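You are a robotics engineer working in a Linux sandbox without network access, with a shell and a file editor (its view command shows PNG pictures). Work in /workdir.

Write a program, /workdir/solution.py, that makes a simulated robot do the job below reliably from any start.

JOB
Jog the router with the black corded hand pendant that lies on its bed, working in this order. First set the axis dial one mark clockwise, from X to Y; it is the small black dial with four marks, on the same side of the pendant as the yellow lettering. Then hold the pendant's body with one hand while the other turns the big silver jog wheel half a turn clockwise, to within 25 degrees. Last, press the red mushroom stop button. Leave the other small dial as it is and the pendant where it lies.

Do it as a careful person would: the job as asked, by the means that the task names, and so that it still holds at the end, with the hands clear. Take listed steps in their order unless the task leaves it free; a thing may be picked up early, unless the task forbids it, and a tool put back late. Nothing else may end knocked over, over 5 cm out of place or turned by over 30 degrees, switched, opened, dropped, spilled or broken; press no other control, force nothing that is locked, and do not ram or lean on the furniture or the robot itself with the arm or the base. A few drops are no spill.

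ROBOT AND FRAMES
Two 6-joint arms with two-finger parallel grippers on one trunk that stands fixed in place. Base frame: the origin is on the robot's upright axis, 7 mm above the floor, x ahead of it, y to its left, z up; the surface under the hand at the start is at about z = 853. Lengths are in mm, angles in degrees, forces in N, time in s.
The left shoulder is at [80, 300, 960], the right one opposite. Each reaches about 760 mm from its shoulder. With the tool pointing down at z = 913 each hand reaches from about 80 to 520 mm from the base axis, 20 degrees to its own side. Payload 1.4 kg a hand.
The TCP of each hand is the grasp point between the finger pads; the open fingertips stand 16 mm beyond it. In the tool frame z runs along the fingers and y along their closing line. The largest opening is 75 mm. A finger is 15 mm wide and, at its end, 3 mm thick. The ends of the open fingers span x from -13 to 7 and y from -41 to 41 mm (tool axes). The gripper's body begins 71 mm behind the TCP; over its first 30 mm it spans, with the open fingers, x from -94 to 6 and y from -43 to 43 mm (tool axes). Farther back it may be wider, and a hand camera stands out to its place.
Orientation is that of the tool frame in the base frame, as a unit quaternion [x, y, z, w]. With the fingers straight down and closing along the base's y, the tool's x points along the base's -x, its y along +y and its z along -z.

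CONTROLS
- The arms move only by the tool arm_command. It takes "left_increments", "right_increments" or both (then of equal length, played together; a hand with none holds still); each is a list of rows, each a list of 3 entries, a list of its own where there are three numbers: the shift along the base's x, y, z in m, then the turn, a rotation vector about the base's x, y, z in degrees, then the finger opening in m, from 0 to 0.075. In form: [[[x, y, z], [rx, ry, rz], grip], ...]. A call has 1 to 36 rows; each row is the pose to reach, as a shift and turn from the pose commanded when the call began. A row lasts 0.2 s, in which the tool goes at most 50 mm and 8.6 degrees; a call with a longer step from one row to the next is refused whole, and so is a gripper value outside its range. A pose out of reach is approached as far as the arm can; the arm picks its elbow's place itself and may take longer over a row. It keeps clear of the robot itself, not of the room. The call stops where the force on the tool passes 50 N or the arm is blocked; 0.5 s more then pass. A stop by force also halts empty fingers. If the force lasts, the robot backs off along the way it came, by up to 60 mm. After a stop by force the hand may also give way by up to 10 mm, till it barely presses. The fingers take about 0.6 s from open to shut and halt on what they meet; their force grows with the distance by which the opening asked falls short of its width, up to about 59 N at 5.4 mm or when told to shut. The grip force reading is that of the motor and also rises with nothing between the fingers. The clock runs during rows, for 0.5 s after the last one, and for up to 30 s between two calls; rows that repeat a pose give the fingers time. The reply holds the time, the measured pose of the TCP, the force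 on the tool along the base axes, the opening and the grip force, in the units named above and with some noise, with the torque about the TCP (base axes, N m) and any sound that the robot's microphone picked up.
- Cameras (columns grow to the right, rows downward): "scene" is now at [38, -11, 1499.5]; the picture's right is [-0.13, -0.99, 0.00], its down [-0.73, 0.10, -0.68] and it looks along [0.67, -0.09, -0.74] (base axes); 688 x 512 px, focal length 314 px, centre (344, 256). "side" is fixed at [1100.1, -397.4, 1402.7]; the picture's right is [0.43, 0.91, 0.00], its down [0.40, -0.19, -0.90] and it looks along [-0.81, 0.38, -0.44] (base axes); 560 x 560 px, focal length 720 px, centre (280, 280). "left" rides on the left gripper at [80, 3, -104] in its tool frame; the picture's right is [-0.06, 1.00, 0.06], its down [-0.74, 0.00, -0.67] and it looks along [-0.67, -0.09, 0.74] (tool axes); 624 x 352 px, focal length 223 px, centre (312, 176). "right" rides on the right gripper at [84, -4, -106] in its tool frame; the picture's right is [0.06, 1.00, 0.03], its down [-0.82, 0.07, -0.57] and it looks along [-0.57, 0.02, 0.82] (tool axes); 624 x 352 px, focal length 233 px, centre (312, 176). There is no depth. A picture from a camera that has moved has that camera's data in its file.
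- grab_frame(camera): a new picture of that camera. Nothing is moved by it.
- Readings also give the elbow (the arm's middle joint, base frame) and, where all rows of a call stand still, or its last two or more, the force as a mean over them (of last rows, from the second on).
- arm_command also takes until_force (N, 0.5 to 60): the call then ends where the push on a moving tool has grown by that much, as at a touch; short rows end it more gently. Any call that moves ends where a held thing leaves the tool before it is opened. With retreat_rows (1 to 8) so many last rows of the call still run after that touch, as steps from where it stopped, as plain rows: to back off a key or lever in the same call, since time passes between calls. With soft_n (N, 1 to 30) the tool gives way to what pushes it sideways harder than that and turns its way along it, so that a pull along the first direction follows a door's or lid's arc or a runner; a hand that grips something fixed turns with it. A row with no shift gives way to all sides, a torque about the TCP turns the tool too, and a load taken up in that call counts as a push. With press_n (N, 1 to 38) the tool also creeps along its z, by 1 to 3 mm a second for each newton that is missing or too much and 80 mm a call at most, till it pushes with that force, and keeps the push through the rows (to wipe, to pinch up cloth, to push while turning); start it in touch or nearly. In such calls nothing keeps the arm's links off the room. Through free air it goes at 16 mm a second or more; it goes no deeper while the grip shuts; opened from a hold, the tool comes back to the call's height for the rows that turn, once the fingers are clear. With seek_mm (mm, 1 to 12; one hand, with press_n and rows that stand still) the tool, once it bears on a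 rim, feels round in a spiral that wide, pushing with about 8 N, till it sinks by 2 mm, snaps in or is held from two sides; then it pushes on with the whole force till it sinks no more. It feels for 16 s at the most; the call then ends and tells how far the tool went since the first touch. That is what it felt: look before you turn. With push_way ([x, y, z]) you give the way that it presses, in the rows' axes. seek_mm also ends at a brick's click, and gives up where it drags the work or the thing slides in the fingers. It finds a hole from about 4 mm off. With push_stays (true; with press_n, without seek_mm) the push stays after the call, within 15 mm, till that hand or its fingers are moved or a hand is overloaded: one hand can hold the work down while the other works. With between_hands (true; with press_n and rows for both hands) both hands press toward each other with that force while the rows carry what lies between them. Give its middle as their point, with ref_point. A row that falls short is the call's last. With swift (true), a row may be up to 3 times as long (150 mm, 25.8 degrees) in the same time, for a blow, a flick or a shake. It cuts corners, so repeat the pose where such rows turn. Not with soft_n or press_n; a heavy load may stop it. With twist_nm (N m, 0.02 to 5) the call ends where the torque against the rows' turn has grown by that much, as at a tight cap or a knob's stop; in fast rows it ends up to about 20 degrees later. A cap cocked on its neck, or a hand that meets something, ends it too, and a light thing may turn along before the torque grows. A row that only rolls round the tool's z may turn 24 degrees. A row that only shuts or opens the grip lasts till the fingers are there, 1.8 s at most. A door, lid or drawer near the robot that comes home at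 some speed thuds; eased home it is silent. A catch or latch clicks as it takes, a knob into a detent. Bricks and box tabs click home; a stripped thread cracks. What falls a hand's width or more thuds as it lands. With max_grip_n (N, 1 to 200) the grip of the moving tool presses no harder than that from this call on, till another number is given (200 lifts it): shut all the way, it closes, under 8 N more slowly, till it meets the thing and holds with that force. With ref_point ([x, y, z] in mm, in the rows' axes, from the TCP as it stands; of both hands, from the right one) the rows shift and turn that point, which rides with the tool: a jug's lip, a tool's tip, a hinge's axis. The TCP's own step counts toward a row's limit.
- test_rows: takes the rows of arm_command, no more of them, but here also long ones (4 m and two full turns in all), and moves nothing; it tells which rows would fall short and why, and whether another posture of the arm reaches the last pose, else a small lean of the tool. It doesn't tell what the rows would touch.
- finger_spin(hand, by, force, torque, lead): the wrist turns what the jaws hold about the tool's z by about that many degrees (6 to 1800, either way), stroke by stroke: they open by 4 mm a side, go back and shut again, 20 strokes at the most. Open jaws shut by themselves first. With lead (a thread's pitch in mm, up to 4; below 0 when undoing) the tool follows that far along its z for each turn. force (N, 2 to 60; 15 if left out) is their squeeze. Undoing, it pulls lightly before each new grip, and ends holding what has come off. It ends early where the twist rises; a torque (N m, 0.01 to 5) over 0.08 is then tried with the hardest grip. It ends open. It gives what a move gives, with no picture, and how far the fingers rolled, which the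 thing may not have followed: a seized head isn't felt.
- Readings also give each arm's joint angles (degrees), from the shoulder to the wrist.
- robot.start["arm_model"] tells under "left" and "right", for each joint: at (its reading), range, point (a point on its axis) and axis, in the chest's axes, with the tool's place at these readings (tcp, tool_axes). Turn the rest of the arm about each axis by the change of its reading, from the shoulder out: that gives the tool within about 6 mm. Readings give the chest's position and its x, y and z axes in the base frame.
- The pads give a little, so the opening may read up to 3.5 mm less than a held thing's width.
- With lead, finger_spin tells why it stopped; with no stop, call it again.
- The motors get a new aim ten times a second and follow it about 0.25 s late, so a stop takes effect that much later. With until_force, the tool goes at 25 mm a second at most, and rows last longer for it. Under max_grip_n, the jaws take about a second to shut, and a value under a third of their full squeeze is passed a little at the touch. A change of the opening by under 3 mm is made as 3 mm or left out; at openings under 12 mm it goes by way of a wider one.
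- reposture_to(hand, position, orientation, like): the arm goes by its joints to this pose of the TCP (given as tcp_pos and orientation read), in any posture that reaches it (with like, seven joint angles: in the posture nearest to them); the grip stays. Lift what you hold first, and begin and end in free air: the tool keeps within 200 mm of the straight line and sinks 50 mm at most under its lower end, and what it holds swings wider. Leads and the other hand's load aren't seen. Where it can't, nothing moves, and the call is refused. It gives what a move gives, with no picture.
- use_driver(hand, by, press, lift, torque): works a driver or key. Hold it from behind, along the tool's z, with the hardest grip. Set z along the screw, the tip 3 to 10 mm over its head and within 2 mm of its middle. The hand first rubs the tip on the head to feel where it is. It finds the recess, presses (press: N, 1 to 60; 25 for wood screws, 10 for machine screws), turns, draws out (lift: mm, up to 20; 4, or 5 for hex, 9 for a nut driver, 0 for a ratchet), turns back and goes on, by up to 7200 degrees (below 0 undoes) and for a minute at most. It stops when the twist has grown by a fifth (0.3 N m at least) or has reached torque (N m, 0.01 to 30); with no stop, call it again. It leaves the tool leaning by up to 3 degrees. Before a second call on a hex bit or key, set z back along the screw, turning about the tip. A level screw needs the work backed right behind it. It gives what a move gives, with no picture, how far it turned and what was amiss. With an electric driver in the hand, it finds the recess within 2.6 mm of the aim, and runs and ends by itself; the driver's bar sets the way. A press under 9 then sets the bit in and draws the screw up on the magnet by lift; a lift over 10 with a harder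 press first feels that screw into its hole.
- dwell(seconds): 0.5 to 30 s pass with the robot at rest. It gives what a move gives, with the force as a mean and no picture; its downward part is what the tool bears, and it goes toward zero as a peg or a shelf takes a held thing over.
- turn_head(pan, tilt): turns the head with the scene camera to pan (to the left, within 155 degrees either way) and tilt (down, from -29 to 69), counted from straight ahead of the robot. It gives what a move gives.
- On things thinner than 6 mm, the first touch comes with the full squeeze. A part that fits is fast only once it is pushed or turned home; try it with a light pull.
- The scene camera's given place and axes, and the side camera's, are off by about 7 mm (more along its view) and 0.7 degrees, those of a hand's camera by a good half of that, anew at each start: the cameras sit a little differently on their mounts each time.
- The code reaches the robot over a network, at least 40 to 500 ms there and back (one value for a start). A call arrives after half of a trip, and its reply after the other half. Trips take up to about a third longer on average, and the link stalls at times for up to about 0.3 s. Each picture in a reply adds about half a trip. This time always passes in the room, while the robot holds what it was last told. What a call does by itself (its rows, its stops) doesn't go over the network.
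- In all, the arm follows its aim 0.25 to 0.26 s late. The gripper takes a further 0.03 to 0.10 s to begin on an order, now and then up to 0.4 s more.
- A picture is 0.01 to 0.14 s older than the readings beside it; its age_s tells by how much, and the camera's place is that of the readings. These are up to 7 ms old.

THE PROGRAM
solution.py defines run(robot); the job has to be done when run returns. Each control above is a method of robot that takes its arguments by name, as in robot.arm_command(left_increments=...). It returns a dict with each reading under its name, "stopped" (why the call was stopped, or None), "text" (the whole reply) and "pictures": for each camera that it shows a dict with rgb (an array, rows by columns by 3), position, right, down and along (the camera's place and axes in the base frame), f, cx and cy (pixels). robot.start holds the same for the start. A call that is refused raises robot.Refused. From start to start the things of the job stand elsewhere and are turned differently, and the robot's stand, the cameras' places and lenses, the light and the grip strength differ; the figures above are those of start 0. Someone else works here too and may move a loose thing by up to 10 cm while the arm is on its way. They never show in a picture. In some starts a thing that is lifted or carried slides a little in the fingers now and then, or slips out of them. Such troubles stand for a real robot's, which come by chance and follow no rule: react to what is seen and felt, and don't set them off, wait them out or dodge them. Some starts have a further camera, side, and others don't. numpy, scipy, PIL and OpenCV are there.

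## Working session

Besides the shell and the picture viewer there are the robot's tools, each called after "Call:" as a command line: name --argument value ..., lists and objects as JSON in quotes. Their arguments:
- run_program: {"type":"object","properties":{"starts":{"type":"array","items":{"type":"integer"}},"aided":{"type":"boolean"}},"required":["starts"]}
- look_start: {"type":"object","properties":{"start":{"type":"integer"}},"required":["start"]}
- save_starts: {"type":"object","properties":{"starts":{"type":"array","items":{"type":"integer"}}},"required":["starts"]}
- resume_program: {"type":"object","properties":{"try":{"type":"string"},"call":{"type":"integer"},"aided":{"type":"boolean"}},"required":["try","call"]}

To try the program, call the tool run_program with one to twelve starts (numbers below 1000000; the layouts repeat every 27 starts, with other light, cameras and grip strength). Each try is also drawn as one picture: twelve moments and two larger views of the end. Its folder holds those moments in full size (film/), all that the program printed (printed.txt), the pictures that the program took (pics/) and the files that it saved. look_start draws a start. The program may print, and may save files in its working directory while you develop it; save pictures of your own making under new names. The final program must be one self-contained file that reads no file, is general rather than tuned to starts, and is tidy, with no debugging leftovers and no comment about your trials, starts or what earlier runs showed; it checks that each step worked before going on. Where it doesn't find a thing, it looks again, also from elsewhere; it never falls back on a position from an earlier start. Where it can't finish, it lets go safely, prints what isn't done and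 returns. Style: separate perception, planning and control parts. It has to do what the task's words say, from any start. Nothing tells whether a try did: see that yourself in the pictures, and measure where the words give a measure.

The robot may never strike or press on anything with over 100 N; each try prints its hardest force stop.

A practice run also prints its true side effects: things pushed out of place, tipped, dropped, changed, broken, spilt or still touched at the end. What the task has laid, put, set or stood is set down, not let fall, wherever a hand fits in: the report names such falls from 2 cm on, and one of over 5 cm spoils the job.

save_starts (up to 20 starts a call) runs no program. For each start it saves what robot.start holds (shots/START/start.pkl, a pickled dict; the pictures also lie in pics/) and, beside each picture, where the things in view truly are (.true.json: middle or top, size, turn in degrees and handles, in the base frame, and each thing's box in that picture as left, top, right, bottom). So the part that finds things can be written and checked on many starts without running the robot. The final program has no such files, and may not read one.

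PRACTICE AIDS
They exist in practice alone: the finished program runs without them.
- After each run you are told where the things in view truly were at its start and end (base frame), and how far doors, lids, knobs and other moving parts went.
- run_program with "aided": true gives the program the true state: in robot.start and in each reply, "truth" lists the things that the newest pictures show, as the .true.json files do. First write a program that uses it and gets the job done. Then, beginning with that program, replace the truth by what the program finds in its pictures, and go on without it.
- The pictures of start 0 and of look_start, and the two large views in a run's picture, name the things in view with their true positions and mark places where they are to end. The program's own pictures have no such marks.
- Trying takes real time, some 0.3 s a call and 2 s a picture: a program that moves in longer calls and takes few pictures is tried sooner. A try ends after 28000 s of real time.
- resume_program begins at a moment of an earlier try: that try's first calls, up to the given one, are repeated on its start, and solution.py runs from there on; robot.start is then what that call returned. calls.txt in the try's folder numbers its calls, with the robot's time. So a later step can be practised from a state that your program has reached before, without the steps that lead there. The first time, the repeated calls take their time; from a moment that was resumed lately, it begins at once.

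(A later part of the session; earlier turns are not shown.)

```bash
cd /workdir; cat src/a_geometry.py src/b_perception.py
```

```text
"""Jog a router with its hand pendant: set the axis dial, turn the wheel, press the stop.

Lengths are in mm and angles in degrees. A pose is a 4 x 4 matrix; most helpers take stacks of
them. The pendant's frame has its origin under the middle of the housing, y toward the stop
button and z up.
"""
from collections import namedtuple
from itertools import product

import cv2
import numpy as np
from scipy.ndimage import map_coordinates
from scipy.spatial.distance import cdist
from scipy.spatial.transform import Rotation

# ======================================================================================
# Geometry
# ======================================================================================

X_AXIS, Y_AXIS, Z_AXIS = np.eye(3)


def make_pose(rotation=np.eye(3), position=(0, 0, 0)):
    rotation, position = np.asarray(rotation, float), np.asarray(position, float)
    pose = np.zeros(np.broadcast_shapes(rotation.shape[:-2], position.shape[:-1]) + (4, 4))
    pose[..., :3, :3], pose[..., :3, 3], pose[..., 3, 3] = rotation, position, 1
    return pose


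def shift(offset):
    return make_pose(position=offset)


def twist(rotation_vector):
    vectors = np.array(rotation_vector, float)
    matrices = Rotation.from_rotvec(vectors.reshape(-1, 3), degrees=True).as_matrix()
    return make_pose(matrices.reshape(vectors.shape + (3,)))


def turn(axis, angle, pivot=(0, 0, 0)):
    return shift(pivot) @ twist(np.multiply.outer(angle, axis)) @ shift(np.negative(pivot))


def inverse(pose):
    return np.linalg.inv(pose)


def apply(pose, points):
    """Points (n x 3), or a single point, carried by a pose or by each pose of a stack."""
    points = np.asarray(points, float)
    if points.ndim == 1:
        return pose[..., :3, :3] @ points + pose[..., :3, 3]
    return points @ np.swapaxes(pose[..., :3, :3], -1, -2) + pose[..., None, :3, 3]


def rotation_between(first, second):
    """The rotation vector, in the parent's axes, that turns the first pose into the second."""
    change = second[..., :3, :3] @ np.swapaxes(first[..., :3, :3], -1, -2)
    return Rotation.from_matrix(change).as_rotvec(degrees=True)


def heading(vector):
    return np.degrees(np.arctan2(vector[..., 1], vector[..., 0]))


def wrap(angle):
    return (angle + 180) % 360 - 180


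def norm(vectors):
    return np.linalg.norm(vectors, axis=-1)


def unit(vectors):
    return vectors / (norm(vectors)[..., None] + 1e-9)


def grid(*values):
    return np.array(list(product(*values)), float)


# The pendant's shape.
AXIS_DIAL = np.array([-16.5, 16.0, 0.0])
STEP_DIAL = np.array([16.5, 16.0, 0.0])
WHEEL = np.array([0.0, -48.0, 0.0])
STOP_BUTTON = np.array([0.0, 60.0, 0.0])
PANEL_Z, BLADE_TOP, WHEEL_TOP, CRANK_TOP, CAP_TOP = 38.3, 61.5, 60.0, 77.5, 70.0
BODY_WIDTH, BODY_LENGTH, STOP_TRAVEL = 72.0, 171.0, 4.5
BLADE_WIDTH, BLADE_LENGTH = 7.0, 19.0
RIM_RADIUS, SKIRT_RADIUS, CRANK_ARM, CRANK_RADIUS, CAP_RADIUS = 23.2, 29.5, 14.5, 4.0, 15.0
LOOP_X, LOOP_Y, LOOP_Z, LOOP_BEND, LOOP_RADIUS = 17.0, 106.2, 28.0, 7.4, 4.7

# Settings of the controls, clockwise from the pendant's y.
DIAL_MARKS = np.array([-45.0, -15.0, 15.0, 45.0])
MARK_X, MARK_Y, DIAL_STEP = -15.0, 15.0, 30.0
WHEEL_SETTINGS, HALF_TURN = np.arange(0.0, 360.0, 2.0), 180.0

# A finger's shape in the tool frame, from its tip back: z, least x, thickness.
FINGER_PROFILE = np.array([[15, -5, 1.9], [6, -12.7, 3.9], [-4, -21.3, 5.5], [-14, -30, 7.5],
                           [-24, -39, 11.7], [-36, -54, 16.7], [-48, -88, 21.7]])
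FINGER_EDGE_X = 6.5
PAD, TIP_CORNER, TIP_RADIUS = (0.0, 0.0, 9.0), (2.9, 0.0, 12.4), 3.6
FULL_OPENING = 75.0


def finger_section(z):
    """The least x and the thickness of a finger at these z."""
    levels, least_x, thickness = FINGER_PROFILE[::-1].T
    return np.interp(z, levels, least_x), np.interp(z, levels, thickness)


# ======================================================================================
# Perception
# ======================================================================================

# Colour channels, each of which is higher inside the part it is named for than around it.
WHITE, DARK, RED, YELLOW, GREY = range(5)
CHANNEL_MIX = np.float32([[0, 0.5, 0.5], [-1, 0, 0], [0.5, -1, 0.5], [0, 0.7, -0.7], [-1, 0, 1]])


class Picture:
    """A camera picture with its lens and its reported pose."""

    def __init__(self, data):
        axes = np.transpose([data["right"], data["down"], data["along"]])
        self.pose = make_pose(Rotation.from_matrix(axes).as_matrix(), data["position"])
        self.focal = data["f"]
        self.centre = np.array([data["cx"], data["cy"]]) - 0.5
        self.rgb = np.asarray(data["rgb"], np.float32)
        self.size = np.array(self.rgb.shape[1::-1])
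        self.layers = {}

    def channels(self, blur=0.6):
        if blur not in self.layers:
            mixed = cv2.GaussianBlur(self.rgb, (0, 0), blur) @ CHANNEL_MIX.T
            self.layers[blur] = np.ascontiguousarray(mixed.transpose(2, 0, 1))
        return self.layers[blur]

    def project(self, points):
        return points[..., :2] / np.maximum(points[..., 2:], 5) * self.focal + self.centre

    def ray(self, pixel):
        return self.pose[:3, :3] @ np.append((pixel - self.centre) / self.focal, 1)

    def shows(self, pixels, border=3):
        return ((pixels > border) & (pixels < self.size - 1 - border)).all(-1)

    def sample(self, channel, pixels):
        where = np.broadcast_arrays(channel, pixels[..., 1], pixels[..., 0])
        return map_coordinates(self.channels(), where, order=1, mode="nearest")

    def glance(self, channel, pixels, blur):
        """A quick sample at the nearest pixels of a blurred copy."""
        index = np.clip(pixels + 0.5, 0, self.size - 1).astype(int)
        return self.channels(blur)[channel, index[..., 1], index[..., 0]]


def rings(centre, *sections, count=36):
    """Points on level circles, each given as (radius, z)."""
    angles = np.linspace(0, 2 * np.pi, count, endpoint=False)
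    circle = np.c_[np.cos(angles), np.sin(angles), 0 * angles]
    return np.vstack([centre + radius * circle + [0, 0, z] for radius, z in sections])


def rounded_rectangle(half_x, half_y, radius, z):
    angles = np.radians(grid((0, 90, 180, 270), np.linspace(1, 89, 5)).sum(1))
    circle = np.c_[np.cos(angles), np.sin(angles), 0 * angles]
    return np.sign(circle) * [half_x - radius, half_y - radius, 0] + radius * circle + [0, 0, z]


def covers(outline, pixels, margin):
    """Which pixels lie within a margin of a convex outline."""
    normals = unit((np.roll(outline, -1, 0) - outline)[:, ::-1] * [1, -1])
    return (pixels @ normals.T - (outline * normals).sum(1)).max(1) < margin


def hull_indices(pixels):
    return cv2.convexHull(pixels.astype(np.float32), returnPoints=False)[:, 0]


def hidden(picture, pixels, solids, margin=2):
    """Which pixels are out of the picture or behind convex solids given in the camera's frame."""
    behind = ~picture.shows(pixels)
    for solid in solids:
        corners = picture.project(solid)
        behind |= covers(corners[hull_indices(corners)], pixels, margin)
    return behind


SOLIDS = {
    "panel": rounded_rectangle(31.0, 81.2, 6.7, PANEL_Z),
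    "body": np.vstack([rounded_rectangle(35.8 - inset, 85.7 - inset, 12 - inset, z) for inset, z in
                       ((5, 0), (1.5, 1.5), (0, 5), (0, 33), (1.5, 36.5), (5, 38))]),
    "cap": rings(STOP_BUTTON, (11.2, 55.7), (15, 63.2), (15, 67.8), (13.1, 69.4)),
    "collar": rings(STOP_BUTTON, (10.4, PANEL_Z), (10.4, 56)),
    "skirt": rings(WHEEL, (SKIRT_RADIUS, PANEL_Z), (SKIRT_RADIUS, 45)),
    "rim": rings(WHEEL, (RIM_RADIUS, 45), (RIM_RADIUS, WHEEL_TOP)),
    "axis dial": rings(AXIS_DIAL, (10.5, PANEL_Z), (9.5, BLADE_TOP), count=12),
    "step dial": np.vstack([rings(STEP_DIAL, (10.5, PANEL_Z), count=12),
                            STEP_DIAL + grid((-3.5, 3.5), (-9.5, 9.5), [BLADE_TOP])]),
    "loop": grid((-22, 22), (86, 111), (23, 33)),
    "gland": grid((-7, 7), (-85, -102), (10, 23))}
PRESSED_SOLIDS = dict(SOLIDS, cap=SOLIDS["cap"] - STOP_TRAVEL * Z_AXIS,
                      collar=rings(STOP_BUTTON, (10.4, PANEL_Z), (10.4, 56 - STOP_TRAVEL)))
CONTROLS = ("cap", "collar", "skirt", "rim", "axis dial", "step dial")
OUTLINE_CHANNELS = {"panel": WHITE, "body": DARK, "cap": RED, "collar": YELLOW, "skirt": WHITE, "rim": GREY}

# Model points on edges, their outward normals in the picture, the channel in which each shows,
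# and whether it lies on a thin bright line instead of a step.
Edges = namedtuple("Edges", "points normals channels lines")


def join_edges(pieces):
    return Edges(*(np.concatenate(field) for field in zip(*pieces)))


def make_edges(points, normals, keep, channel, line=False):
    return Edges(points[keep], normals[keep], np.full(keep.sum(), channel), np.full(keep.sum(), line))


def loop_edges(picture, pose, solids):
    half = np.vstack([grid([LOOP_X], np.arange(88, 99, 2.5), [LOOP_Z]),
                      rounded_rectangle(LOOP_X, LOOP_Y, LOOP_BEND, LOOP_Z)[:5],
                      grid([7, 4, 1.5], [LOOP_Y], [LOOP_Z])])
    spine = np.vstack([half, half[::-1] * [-1, 1, 1]])
    outward = unit(np.cross(np.gradient(spine, axis=0), spine - inverse(pose)[:3, 3]))
    spine, outward = np.vstack([spine, spine]), np.vstack([outward, -outward])
    points = spine + LOOP_RADIUS * outward
    pixels, middles = picture.project(apply(pose, points)), picture.project(apply(pose, spine))
    free = (cdist(pixels, middles) > 0.9 * norm(pixels - middles)).all(1)
    return make_edges(points, unit(pixels - middles), free & ~hidden(picture, pixels, solids), DARK)


def pendant_edges(picture, pose, obstacles=(), model=SOLIDS):
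    """The edges that the pendant shows at this pose in the camera's frame."""
    solids = {name: apply(pose, points) for name, points in model.items()}
    pieces = [loop_edges(picture, pose, [solids[name] for name in ("body", *CONTROLS)] + list(obstacles))]
    for name, channel in OUTLINE_CHANNELS.items():
        order = hull_indices(picture.project(solids[name]))
        order = np.append(order, order[0])
        sides = np.diff(picture.project(solids[name][order]), axis=0)
        run = np.append(0, np.cumsum(norm(sides)))
        place = np.interp(np.arange(0, run[-1] - 0.1, max(3, run[-1] / 200)), run, range(len(run)))
        points = np.transpose([np.interp(place, range(len(run)), axis) for axis in model[name][order].T])
        pixels = picture.project(apply(pose, points))
        others = {"cap": (), "body": (*CONTROLS, "panel", "loop", "gland")}.get(name, CONTROLS)
        keep = ~hidden(picture, pixels, [solids[other] for other in others if other != name] + list(obstacles))
        if name == "skirt":
            keep &= hidden(picture, pixels, [solids["panel"]], -2)
        if name == "rim":
            keep &= ~hidden(picture, pixels, [solids["body"]])
        if name == "panel":
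            keep &= hidden(picture, pixels, [solids["body"]], -2) & (inverse(pose)[2, 3] > PANEL_Z + 10)
        normals = unit(sides[place.astype(int), ::-1] * [1, -1])
        pieces.append(make_edges(points, normals, keep, channel, name == "panel"))
    return join_edges(pieces)


def finger_edges(picture, pose, opening):
    """The outlines of a hand's own fingers, with the tool at this pose in the camera's frame."""
    z = np.linspace(15, -47, 26)
    strokes = (np.linspace([-36.7, 1.05, -22], [-4.95, -0.2, 15], 16),
               np.linspace([FINGER_EDGE_X, 0.6, 13.45], [FINGER_EDGE_X, 1.8, 13.45], 3),
               np.c_[FINGER_EDGE_X + 0 * z, finger_section(z)[1], z])
    pieces = []
    for sign, stroke in product((1, -1), strokes):
        points = (stroke + [0, opening / 2, 0]) * [1, sign, 1]
        pixels = picture.project(apply(pose, points))
        normals = unit(np.gradient(pixels, axis=0)[:, ::-1] * [sign, -sign])
        pieces.append(make_edges(points, normals, picture.shows(pixels), DARK))
    return join_edges(pieces)


def hand_solids(pose, opening):
    """Convex solids that make up the fingers and the body of a gripper at this pose."""
    solids = [grid((-94, 6), (-43, 43), (-62, -100))]
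    for sign, rows in product((1, -1), (FINGER_PROFILE[:4], FINGER_PROFILE[3:])):
        solids.append(np.vstack([grid((x, FINGER_EDGE_X), (opening / 2, opening / 2 + thickness), [z])
                                 for z, x, thickness in rows]) * [1, sign, 1])
    return [apply(pose, solid) for solid in solids]


def edge_contrast(picture, poses, edges, reach):
    """For each pose, how much the picture changes the right way across the edges, from 0 to 1."""
    pixels = picture.project(apply(poses, edges.points))
    across = reach * edges.normals
    inner, middle, outer = (picture.glance(edges.channels, pixels + side * across, reach / 2.5)
                            for side in (-1, 0, 1))
    contrast = np.where(edges.lines, 2 * (middle - np.maximum(inner, outer)), inner - outer)
    return np.clip(contrast / 50, -0.1, 1) @ edge_weights(edges)


def edge_weights(edges):
    """Weights that keep the many points of a large part from outvoting a small part."""
    kinds = 2 * edges.channels + edges.lines
    weights = np.bincount(kinds)[kinds] ** -0.5
    return weights / weights.sum()


def match_edges(picture, pose, edges, reach):
    """For each model point, the best edge along its normal, and whether that is a clear one."""
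    pixels = picture.project(apply(pose, edges.points))
    steps = np.arange(-reach - 2, reach + 2.1, 0.5)
    values = picture.sample(edges.channels[:, None], pixels[:, None] + steps[:, None] * edges.normals[:, None])
    drop = values[:, 1:-5] - values[:, 5:-1]
    middle, before, after, steps = values[:, 3:-3], values[:, :-6], values[:, 6:], steps[3:-3]
    response = np.where(edges.lines[:, None], middle - (before + after) / 2, drop)
    strength = np.where(edges.lines[:, None], middle - np.maximum(before, after), drop)
    best = 1 + (response * (strength > 3) * np.exp(-0.5 * (steps / reach) ** 2))[:, 1:-1].argmax(1)
    rows = np.arange(len(pixels))
    low, peak, high = (response[rows, best + i] for i in (-1, 0, 1))
    fine = np.clip(0.5 * (low - high) / np.minimum(low - 2 * peak + high, -1e-3), -1, 1)
    return pixels + (steps[best] + fine / 2)[:, None] * edges.normals, strength[rows, best] > 7


# A fitted pose, the share and number of edge points that agree with it, and the mm of doubt left.
Fit = namedtuple("Fit", "pose support count doubt")


def refine_pose(picture, pose, edges_at, guess, spread, pivot):
    """Pulls a pose onto the nearest edges, held loosely to the guess."""
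    stiffness = np.diag(np.asarray(spread, float) ** -2)
    for reach in (5, 4, 3, 2, 2):
        edges = edges_at(pose)
        if len(edges.points) < 20:
            return Fit(pose, 0, 0, np.inf)
        targets, clear = match_edges(picture, pose, edges, reach)
        for _ in range(4):
            points, centre = apply(pose, edges.points), apply(pose, pivot)
            misses = ((picture.project(points) - targets) * edges.normals).sum(1)
            slopes = np.c_[edges.normals, -(edges.normals * points[:, :2]).sum(1) / points[:, 2]]
            slopes *= picture.focal / points[:, 2:]
            jacobian = np.c_[np.radians(np.cross(points - centre, slopes)), slopes]
            weighted = jacobian.T * clear / (1 + (4 * misses / reach) ** 2)
            drift = np.append(rotation_between(guess, pose), centre - apply(guess, pivot))
            covariance = np.linalg.inv(weighted @ jacobian + stiffness)
            step = -covariance @ (weighted @ misses + stiffness @ drift)
            pose = shift(centre + step[3:]) @ twist(step[:3]) @ shift(-centre) @ pose
    agree = clear & (np.abs(misses) < 1)
    return Fit(pose, agree @ edge_weights(edges), agree.sum(), np.sqrt(np.trace(covariance[3:, 3:])))


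def fit_pose(picture, guess, edges_at, spread, pivot, reaches):
    """The pose near a guess at which a model's edges fit the picture best.

    spread holds the likely errors of the guess: three of turn about the pivot, three of shift.
    """
    random = np.random.default_rng(0)
    poses = guess[None]
    for reach in reaches:
        edges = edges_at(poses[0])
        if len(edges.points) < 20:
            break
        edges = Edges(*(field[::1 + len(field) // 160] for field in edges))
        noise = random.normal(size=(1500, 6)) * spread * (reach / reaches[0]) ** 1.2
        parents = poses[np.arange(len(noise)) % len(poses)]
        centres = apply(parents, pivot)
        poses = np.vstack([poses, shift(centres + noise[:, 3:]) @ twist(noise[:, :3]) @ shift(-centres) @ parents])
        poses = poses[np.argsort(-edge_contrast(picture, poses, edges, reach))[:20]]
    fits = [refine_pose(picture, pose, edges_at, guess, spread, pivot) for pose in (guess, *poses[::4])]
    return max(fits, key=lambda fit: fit.support * fit.count ** 0.25)


def find_fingers(picture, guess, opening):
    """Where the tool truly is in its own camera's frame."""
    return fit_pose(picture, guess, lambda pose: finger_edges(picture, pose, opening),
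                    (0.5, 0.5, 0.5, 4, 4, 6), inverse(guess)[:3, 3], (5, 3, 2, 1.5))


def track_pendant(picture, guess, obstacles, focus, rough, model=SOLIDS):
    """The pendant's pose in a hand camera's frame, from a close or only a rough guess."""
    spread, reaches = ((3, 3, 3, 13, 13, 13), (12, 9, 6, 4, 2.5, 1.5)) if rough else \
        ((1, 1, 1, 3, 3, 3), (4, 2.5, 1.5))
    return fit_pose(picture, guess, lambda pose: pendant_edges(picture, pose, obstacles, model),
                    spread, focus, reaches)


def find_pendant(picture, bed_z):
    """The pose in the base frame of a pendant that lies anywhere in the picture, or None."""
    channels = picture.channels()
    count, _, stats, middles = cv2.connectedComponentsWithStats((channels[RED] > 30).astype(np.uint8))
    patches = ((DARK, -60, grid((-27, 27), np.arange(-10, 80, 8), [PANEL_Z])),
               (WHITE, 90, rings(WHEEL, (8, WHEEL_TOP), (17, WHEEL_TOP), count=8)),
               (GREY, -25, rings(WHEEL, (8, WHEEL_TOP), (17, WHEEL_TOP), count=8)))
    eye, fits = picture.pose[:3, 3], []
    for (left, top, width, height, area), middle in zip(stats[1:count], middles[1:count]):
        ray = picture.ray(middle)
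        depth = (bed_z + 64 - eye[2]) / min(ray[2], -1e-3)
        size = 2 * CAP_RADIUS * picture.focal / depth
        around = channels[YELLOW, max(top - height, 0):top + 2 * height, max(left - width, 0):left + 2 * width]
        if size < 6 or not 0.2 < area / size ** 2 < 2.5 or around.max() < 30:
            continue
        poses = (inverse(picture.pose) @ shift(eye + depth * ray) @ turn(Z_AXIS, np.arange(0, 360, 3))
                 @ shift(-STOP_BUTTON - [0, 0, 64]))
        likeness = sum(np.tanh((picture.sample(channel, picture.project(apply(poses, points))) - level) / 25).mean(1)
                       for channel, level, points in patches)
        fits.append(fit_pose(picture, poses[likeness.argmax()], lambda pose: pendant_edges(picture, pose),
                             (2, 2, 2, 3, 3, 10), STOP_BUTTON + [0, 0, 64], (2.5, 1.5)))
    fits = [fit for fit in fits if fit.support > 0.5]
    return lying_flat(picture.pose @ max(fits, key=lambda fit: fit.support).pose) if fits else None


def lying_flat(pose, focus=(0, 0, 50)):
    """The level pose that has the same heading and keeps the focus in its place."""
    return shift(apply(pose, focus)) @ turn(Z_AXIS, heading(pose[:3, 1]) - 90) @ shift(np.negative(focus))




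def jitter(reach):
    """Small shifts in the picture, which make up for the error of a fitted pose."""
    return grid(*[np.linspace(-reach, reach, 3)] * 2)


def crank_scores(picture, pose, foreground):
    """For each of WHEEL_SETTINGS, how clearly the picture shows the crank pin's outline there."""
    eye = inverse(pose)[:3, 3]
    feet = apply(turn(Z_AXIS, -WHEEL_SETTINGS, WHEEL), WHEEL + CRANK_ARM * Y_AXIS)
    frames = pose @ shift(feet) @ turn(Z_AXIS, heading(eye - feet))
    arc = rings(0, (CRANK_RADIUS, 0), count=18)[[-2, -1, 0, 1, 2]]
    far = -1 if eye[2] > CRANK_TOP else 1
    strokes = [np.linspace((0, y, z), (0, y, z + 6), 5) for y in (-CRANK_RADIUS, CRANK_RADIUS) for z in (62, 70)]
    strokes += [far * arc + (CRANK_TOP - 0.5) * Z_AXIS, arc + WHEEL_TOP * Z_AXIS]
    pixels = picture.project(apply(frames, np.vstack(strokes))).reshape(len(feet), len(strokes), -1, 2)
    if hidden(picture, pixels.reshape(-1, 2), foreground, 0).mean() > 0.1:
        return np.zeros(len(feet))
    normals = unit(np.gradient(pixels, axis=2)[..., ::-1] * [1, -1])
    pixels = pixels + jitter(0.8)[:, None, None, None]
    steps = [picture.sample(channel, pixels + normals) - picture.sample(channel, pixels - normals)
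             for channel in (WHITE, GREY)]
    strength = np.hypot(steps[0].mean(-1), 1.5 * steps[1].mean(-1))
    return np.log1p(np.minimum(strength, 40) / 4).sum(-1).max(0)


def pointer_scores(picture, pose, foreground):
    """For each of DIAL_MARKS, how clearly the picture shows the axis dial's white line there."""
    frames = pose @ shift(AXIS_DIAL) @ turn(Z_AXIS, -DIAL_MARKS)
    foreground, scores = foreground + [apply(pose, SOLIDS["cap"])], 0
    for ends, facing in ((((0, 2, BLADE_TOP), (0, 8.5, BLADE_TOP)), Z_AXIS), (((0, 9.6, 48), (0, 9.6, 58)), Y_AXIS)):
        pixels = picture.project(apply(frames, np.linspace(*ends, 6)))
        across = 1.5 * unit(pixels[:, -1:] - pixels[:, :1])[..., ::-1] * [1, -1]
        covered = hidden(picture, pixels.reshape(-1, 2), foreground, 0).reshape(pixels.shape[:2]).any(1)
        pixels = pixels + jitter(0.6)[:, None, None]
        before, middle, after = (picture.sample(WHITE, pixels + side * across) for side in (-1, 0, 1))
        ridge = np.sqrt(np.maximum(middle - np.maximum(before, after), 0)).mean(-1).max(0)
        scores = scores + ridge * (unit(inverse(frames)[:, :3, 3] - ends[1]) @ facing > 0.2) * ~covered
    return scores


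def stop_is_down(picture, pose, foreground):
    """Whether the pendant fits the picture better with its stop button pressed than without."""
    down, up = (track_pendant(picture, pose, foreground, (0, 0, PANEL_Z), False, model).support
                for model in (PRESSED_SOLIDS, SOLIDS))
    trace("stop", 100 * down, 100 * up)
    return down > up
```

```bash
cd /workdir; cat src/c_planning.py
```

```text
# ======================================================================================
# Planning
# ======================================================================================


class Setback(Exception):
    """A step did not work; it may be tried again after a fresh look."""


class Kinematics:
    """Closed-form kinematics of one arm.

    Its joints: heading, upper arm from upright, elbow bend, wrist pitch, wrist yaw, roll.
    """
    LOW = np.array([-100, -30, 12, -65, -80, -112])
    HIGH = np.array([100, 105, 150, 97, 80, 112])

    def __init__(self, start, side):
        model = start["arm_model"][side]
        chest = make_pose(np.transpose(start["chest axes"]), start["chest position"])
        base, shoulder, _, elbow, pitch, yaw, roll = apply(chest, model["point"])
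        tool = chest @ make_pose(np.transpose(model["tool_axes"]), model["tcp"])
        wrist = roll + tool[:3, 2] * ((yaw - roll) @ tool[:3, 2])
        self.origin = np.append(base[:2], shoulder[2])
        self.offset = norm(shoulder - self.origin)
        self.links = norm(np.diff([shoulder, elbow, pitch, wrist], axis=0))
        self.wrist = apply(inverse(tool), wrist)

    def joints(self, tool):
        """Joint angles for tool poses; out of reach, the elbow comes out straight."""
        upper, fore, last = self.links
        wrist = apply(tool, self.wrist) - self.origin
        bearing = heading(wrist)
        axes = turn(Z_AXIS, -bearing) @ tool
        slope = np.arctan2(axes[..., 0, 2], axes[..., 2, 2]) % (2 * np.pi)
        yaw = -np.arcsin(np.clip(axes[..., 1, 2], -1, 1))
        roll = np.arctan2(axes[..., 1, 0], axes[..., 1, 1])
        out = norm(wrist[..., :2]) - self.offset - last * np.sin(slope)
        up = wrist[..., 2] - last * np.cos(slope)
        cosine = (out ** 2 + up ** 2 - upper ** 2 - fore ** 2) / (2 * upper * fore)
        bend = np.arccos(np.clip(cosine, -1, 1))
        lean = np.arctan2(out, up) - np.arctan2(fore * np.sin(bend), upper + fore * np.cos(bend))
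        return np.stack([bearing, *np.degrees([lean, bend, slope - lean - bend, yaw, roll])], -1)

    def skeleton(self, joints):
        """The places of the elbow, the wrist's pitch joint and its yaw joint."""
        slopes = np.radians(np.cumsum(joints[..., 1:4], -1))
        out = self.offset + np.cumsum(self.links * np.sin(slopes), -1)
        up = np.cumsum(self.links * np.cos(slopes), -1)
        bearing = np.radians(joints[..., :1])
        return self.origin + np.stack([out * np.cos(bearing), out * np.sin(bearing), up], -1)

    def tool(self, joints):
        axes = (turn(Z_AXIS, joints[..., 0]) @ turn(Y_AXIS, joints[..., 1:4].sum(-1))
                @ turn(X_AXIS, joints[..., 4]) @ turn(Z_AXIS, joints[..., 5]))
        return shift(self.skeleton(joints)[..., 2, :]) @ axes @ shift(-self.wrist)

    def tip_slopes(self, joints):
        """How far the fingertips move for a degree of each joint."""
        tips = apply(self.tool(joints + 0.1 * np.eye(7, 6)), TIP_CORNER)
        return (tips[:6] - tips[6]) / 0.1

    def levers(self, joints):
        """The torque in each joint for each newton with which the fingertips press down."""
        return -np.degrees(self.tip_slopes(joints)[:, 2])

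    def raised(self, tool, height):
        """The pose to which the shoulder alone raises this one."""
        out = (tool[:3, 3] - self.origin) * [1, 1, 0]
        return turn(np.cross(unit(out), Z_AXIS), np.degrees(height / norm(out)),
                    self.origin + self.offset * unit(out)) @ tool

    def strain(self, tool, leeway=0):
        """A cost that grows toward a straight elbow or a joint's end, and is infinite there."""
        joints = self.joints(tool)
        room = np.minimum(joints - self.LOW, self.HIGH - joints) + leeway
        tight = np.clip(1 - room / [10, 10, 38, 10, 15, 10], 0, None) ** 2
        return np.where(room.min(-1) < 0, np.inf, tight @ [3, 3, 10, 3, 3, 3])


def finger_points(opening):
    """Points on the faces of both fingers, in the tool frame."""
    points = []
    for z in (15.5, 12, 8, 4, 0, -5, -10, -16, -23, -31, -40, -50):
        least_x, thickness = finger_section(z)
        edge_x = FINGER_EDGE_X - 1.5 * (z > 15)
        points.append(grid(np.linspace(least_x, edge_x, 4 if z > 0 else 6),
                           opening / 2 + np.array([0, thickness]), [z]))
    points = np.vstack(points)
    return np.vstack([points, points * [1, -1, 1]])


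def hand_spheres(opening, camera):
    """Spheres (x, y, z, radius) that cover the gripper's body, its wrist and its camera."""
    side = opening / 2 + 14
    bracket = np.linspace([-15, 0, -120], camera + [5, 0, -8], 7)
    return np.vstack([grid(np.linspace(-80, -6, 5), [-side, side], [-58], [15]),
                      grid(np.linspace(-78, -10, 4), [-27, 0, 27], [-80], [18]),
                      grid([-44], [0], [-110, -140, -170], [33]),
                      np.c_[bracket, [6, 6, 6, 6, 6, 6, 17]]])


def column_distance(outside, points, top):
    """Signed distance to an upright column, given the distance to its outline."""
    above = points[..., 2] - top
    return (np.hypot(np.maximum(outside, 0), np.maximum(above, 0))
            + np.minimum(np.maximum(outside, above), 0))


def outside_box(points, centre, half_x, half_y, corner=0.0):
    x = np.abs(points[..., 0] - centre[0]) - half_x + corner
    y = np.abs(points[..., 1] - centre[1]) - half_y + corner
    return np.hypot(np.maximum(x, 0), np.maximum(y, 0)) + np.minimum(np.maximum(x, y), 0) - corner


def pendant_distance(points, ignore=()):
    """Distance from points in the pendant's frame to the bed and to the pendant's parts.

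    Each part counts as solid down to the bed, so whatever is clear can also be lifted clear.
    """
    def radial(centre):
        return np.hypot(points[..., 0] - centre[0], points[..., 1] - centre[1])

    wheel = radial(WHEEL)
    loop = np.abs(outside_box(points, (0, LOOP_Y / 2), LOOP_X, LOOP_Y / 2, LOOP_BEND))
    parts = {
        "body": (outside_box(points, (0, 0), BODY_WIDTH / 2, BODY_LENGTH / 2, 4), PANEL_Z),
        "loop": (loop - LOOP_RADIUS, LOOP_Z + LOOP_RADIUS),
        "gland": (outside_box(points, (0, -100), 7, 20), 24),
        "skirt": (wheel - SKIRT_RADIUS, 45),
        "rim": (wheel - RIM_RADIUS, WHEEL_TOP),
        "crank": (wheel - CRANK_ARM - CRANK_RADIUS, CRANK_TOP),
        "axis dial": (radial(AXIS_DIAL) - 10, BLADE_TOP),
        "step dial": (outside_box(points, STEP_DIAL, 6, 10, 4), BLADE_TOP),
        "stop": (radial(STOP_BUTTON) - CAP_RADIUS, CAP_TOP)}
    distance = points[..., 2]
    for name, (outside, top) in parts.items():
        if name not in ignore:
            distance = np.minimum(distance, column_distance(outside, points, top))
    return distance


def shortfall(value, least, ample):
    """A cost: 0 where a value is ample, 1 at the least that will do, infinite below that."""
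    return np.where(value < least, np.inf, np.clip((ample - value) / (ample - least), 0, 1) ** 2)


def hand_poses(place, bearing, tilt, lean=0, point=PAD):
    """Tool poses that put a point of the tool at a place.

    The fingers point down, tilted toward the bearing; their closing line leans from the level.
    """
    return (shift(place) @ turn(Z_AXIS, bearing) @ turn(X_AXIS, lean)
            @ turn(Y_AXIS, 180 - np.asarray(tilt)) @ shift(np.negative(point)))


def tip_height(poses):
    return apply(poses, TIP_CORNER)[..., 2] - TIP_RADIUS


def pinch_poses(place, height, bearing, tilt, lean=0):
    """Tool poses with the pads over a place and the fingertips at a height."""
    poses = hand_poses(place, bearing, tilt, lean)
    return shift(np.multiply.outer(height - tip_height(poses), Z_AXIS)) @ poses


# A pose of one hand in the pendant's frame, the opening to come with and the width that the
# fingers meet. With no width, the fingertips bear on top instead. A grip on the wheel also has
# the angle that it can swing and the hold of the other hand that goes with it.
Grasp = namedtuple("Grasp", "cost side pose opening width stroke hold", defaults=(0, None))
TILTS = np.arange(0, 73, 4.0)


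class Planner:
    """Chooses hands and grasps that are within reach and clear of the other controls."""

    def __init__(self, arms):
        self.arms, self.failures = arms, []

    def ranked(self, grasps):
        """The grasps from best to worst; a kind that has failed in this run counts for less."""
        kinds = [(grasp.side, grasp.width) for grasp in self.failures]
        grasps = [grasp._replace(cost=grasp.cost + 3 * kinds.count((grasp.side, grasp.width)) ** 3) for grasp in grasps]
        return sorted(grasps, key=lambda grasp: grasp.cost)

    def rate(self, arm, poses, opening, target=(), gap=None):
        """The cost of hand poses; the fingers need to keep only gap from the target's parts."""
        cost = arm.kinematics.strain(arm.pendant @ poses) + 1.5 * (1 + poses[:, 2, 2])
        spheres = hand_spheres(opening, arm.camera)
        good = np.isfinite(cost)
        room = pendant_distance(apply(poses[good], spheres[:, :3])) - spheres[:, 3]
        cost[good] += 4 * shortfall(room.min(-1), 2, 20)
        good = np.isfinite(cost)
        fingers = apply(poses[good], finger_points(opening)).astype(np.float32)
        cost[good] += 4 * shortfall(pendant_distance(fingers, target).min(-1), 2.5, 9)
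        if gap is not None:
            cost[good] += 2 * shortfall(pendant_distance(fingers).min(-1), gap, gap + 2)
        return cost

    def outline(self, arm, poses, opening):
        """Centres, for each pose, and radii of spheres around a hand and its forearm."""
        fingers = grid([0], [-opening / 2 - 4, opening / 2 + 4], [5, -15, -35], [12])
        webs = grid([-28], [-opening / 2 - 4, opening / 2 + 4], [-32], [18])
        spheres = np.vstack([hand_spheres(opening, arm.camera), fingers, webs])
        blend = np.array([[0.6, 0.4, 0], [0.3, 0.7, 0], [0, 1, 0], [0, 0, 1]])
        links = blend @ arm.kinematics.skeleton(arm.kinematics.joints(arm.pendant @ poses))
        return (np.concatenate([apply(poses, spheres[:, :3]), apply(inverse(arm.pendant), links)], -2),
                np.r_[spheres[:, 3], 40, 40, 48, 70])

    def crowding(self, outline, hold):
        """The cost, for each pose of an outline, of coming near the hand that has this hold."""
        centres, radii = outline
        held, held_radii = self.outline(self.arms[hold.side], hold.pose, hold.width)
        room = (cdist(centres.reshape(-1, 3), held) - held_radii).min(-1).reshape(centres.shape[:2]) - radii
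        return 4 * shortfall(room.min(-1), 8, 35)

    def possible(self, poses, extra, opening, width, target, gap=None, sweep=(np.eye(4),)):
        """The grasps at these poses that either hand can keep through a sweep of moves."""
        grasps = []
        for side, arm in self.arms.items():
            cost = np.zeros(len(poses))
            for move in sweep:
                good = np.isfinite(cost)
                cost[good] = np.maximum(cost[good], self.rate(arm, move @ poses[good], opening, target, gap))
            cost += extra
            grasps += [Grasp(cost[i], side, poses[i], opening, width) for i in np.flatnonzero(np.isfinite(cost))]
        return grasps

    def viewpoint(self, arm, focus, distance, headroom=15, aside=0, grasp=None, hold=None):
        """A pose from which a hand's camera looks down at a point.

        It lies aside of the arm's own direction by an angle, or else on the way to a grasp.
        """
        way = heading(focus - apply(inverse(arm.pendant), arm.kinematics.origin)) + aside
        if grasp:
            way = heading(grasp.pose[:3, 1]) - 90
        veer, tilt, slope, scale = grid((-30, -15, 0, 15, 30), TILTS, range(16, 61, 4), (1, 1.15, 1.3, 1.5, 1.8)).T
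        rays = apply(turn(Z_AXIS, way + veer) @ turn(Y_AXIS, slope), X_AXIS)
        poses = hand_poses(focus - rays * (scale * distance)[:, None], way + veer, tilt, 0, arm.camera)
        seen = apply(arm.mount @ inverse(poses), focus)
        cost = (arm.kinematics.strain(arm.pendant @ poses) + 6 * np.log(scale) - slope / 10 + (veer / 12) ** 2
                + 2 * shortfall(-np.abs(seen[:, 1] / seen[:, 2] + 0.2), -0.3, -0.05)
                + shortfall(tip_height(poses) - CRANK_TOP, headroom, headroom + 5))
        if grasp:
            cost += (norm(rotation_between(grasp.pose, poses)) / 12) ** 2
        if hold:
            good = np.isfinite(cost)
            cost[good] += self.crowding(self.outline(arm, poses[good], FULL_OPENING), hold)
        if not np.isfinite(cost.min()):
            raise Setback(f"the {arm.side} hand has no place to look from")
        return poses[cost.argmin()]

    def dial_grasps(self, setting):
        """Pinches of the axis dial's blade, by its faces or by its ends, that can turn it toward Y."""
        sweep = turn(Z_AXIS, np.linspace(0, 1.15 * DIAL_STEP * np.sign(setting - MARK_Y), 3), AXIS_DIAL)
        grasps = []
        for bearings, width, most_skew, handicap in (((90, -90), BLADE_WIDTH, 12, 0), ((0, 180), BLADE_LENGTH, 42, 1)):
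            bearing, skew, tilt, lean = grid(bearings, range(-most_skew, most_skew + 1, 6), TILTS, range(-18, 19, 6)).T
            poses = pinch_poses(AXIS_DIAL, 51.5, bearing + skew - setting, tilt, lean)
            extra = handicap + (lean / 9) ** 2 + 3 * (skew / most_skew) ** 2
            grasps += self.possible(poses, extra, width + 15, width, ["axis dial"], None, sweep)
        return self.ranked(grasps)

    def hold_grasps(self):
        """Holds on the housing: across its width, by its moulded end loop, or from above."""
        y, z, bearing, tilt = grid((52, 60, 68), (19, 22), (90, -90), TILTS).T
        poses = pinch_poses(np.outer(y, Y_AXIS), z, bearing, tilt)
        grasps = self.possible(poses, (z - 19) / 6, FULL_OPENING, BODY_WIDTH, ["body"], 0)

        bearing, skew, tilt, lean = grid((90, -90), range(-15, 16, 5), TILTS, (-6, 0, 6)).T
        poses = pinch_poses((0, 98, 0), 20, bearing + skew, tilt, lean)
        extra = 5 + (skew / 10) ** 2 + (lean / 8) ** 2
        grasps += self.possible(poses, extra, 62, 2 * (LOOP_X + LOOP_RADIUS), ["loop", "body"], 2.5)

        flip, back, skew, tilt, lean = grid((1, -1), (0, 180), (-10, 0, 10), TILTS[2:16], range(-20, 21, 10)).T
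        for x, y, way in ((0, LOOP_Y, 0), (5, LOOP_Y, 0), (10, 105.7, -20), (13, 104.5, -35), (LOOP_X, 95, -90)):
            places = np.c_[flip * x, y + 0 * flip, LOOP_Z + 0 * flip]
            poses = hand_poses(places, flip * way + back + skew, tilt, lean, (2, 0, 11.5))
            extra = 6 + 2 * (way != 0) + (skew / 10) ** 2 + (lean / 20) ** 2
            grasps += self.possible(poses, extra, 19, 2 * LOOP_RADIUS, ["loop", "body"], 0.5)

        bearing, tilt = grid(range(0, 360, 10), TILTS).T
        for x, y in product((-27, 27), (-76, -10, 40, 50, 75)):
            poses = hand_poses((x, y, PANEL_Z + TIP_RADIUS), bearing, tilt, 0, TIP_CORNER)
            grasps += self.possible(poses, 20, 0, 0, ["body"])
        return self.ranked(grasps)

    def wheel_grips(self, holds):
        """Grips on the wheel's rim, each with the stroke it can swing beside one of these holds."""
        step, opening = 5, 2 * RIM_RADIUS + 24
        bearings = np.arange(360, 0, -step)
        short, tilt, bearing = grid((0, 4, 8), np.r_[TILTS[:15], 60:73:2], bearings).T
        poses = pinch_poses(WHEEL - apply(turn(Z_AXIS, bearing), X_AXIS) * short[:, None], 51, bearing, tilt)
        grips = []
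        for side, arm in self.arms.items():
            others = distinct([hold for hold in holds if hold.side != side], 8)
            if not others:
                continue
            alone = self.rate(arm, poses, opening, ["rim", "skirt"]) + (short / 4) ** 2
            good = np.isfinite(alone)
            outline = self.outline(arm, poses[good], opening)
            for hold in others:
                cost = alone.copy()
                cost[good] += self.crowding(outline, hold)
                cost = worst = cost.reshape(-1, len(bearings))
                for steps in range(1, 13):
                    worst = np.maximum(worst, np.roll(cost, -steps, 1))
                    if steps in (3, 4, 6, 9, 12) and np.isfinite(worst.min()):
                        total = hold.cost + worst.min() + 0.4 * HALF_TURN / (steps * step)
                        grips.append(Grasp(total, side, poses[worst.argmin()], opening, 2 * RIM_RADIUS,
                                           steps * step, hold))
        return self.ranked(grips)

    def stop_pushes(self):
        """Poses with the shut fingertips just over the middle of the stop button's cap."""
        bearing, tilt = grid(range(0, 360, 5), TILTS).T
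        poses = hand_poses(STOP_BUTTON + [0, 0, CAP_TOP + TIP_RADIUS + 3], bearing, tilt, 0, TIP_CORNER)
        pushes = self.possible(poses, tilt / 15, 0, 0, ["stop"], None, shift(grid([0], [0], (-10, 0))))
        yaws = [self.arms[push.side].kinematics.joints(self.arms[push.side].pendant @ push.pose)[4] for push in pushes]
        return self.ranked([push._replace(cost=push.cost + abs(yaw) / 15) for push, yaw in zip(pushes, yaws)])


def distinct(grasps, count):
    """Of each width, the first few of these grasps that differ markedly from each other."""
    kept = []
    for grasp in grasps:
        alike = [other.pose for other in kept if other.width == grasp.width]
        if len(alike) < count and all((np.abs(grasp.pose - pose) > [0.2, 0.2, 0.2, 9]).any() for pose in alike):
            kept.append(grasp)
    return kept


def similar(grasps, first):
    """Those grasps that the same hand reaches from much the same side as the first."""
    return [grasp for grasp in grasps if (grasp.side, grasp.width) == (first.side, first.width)
            and (np.abs(grasp.pose - first.pose) < [0.5, 0.5, 0.5, 30]).all()]
```

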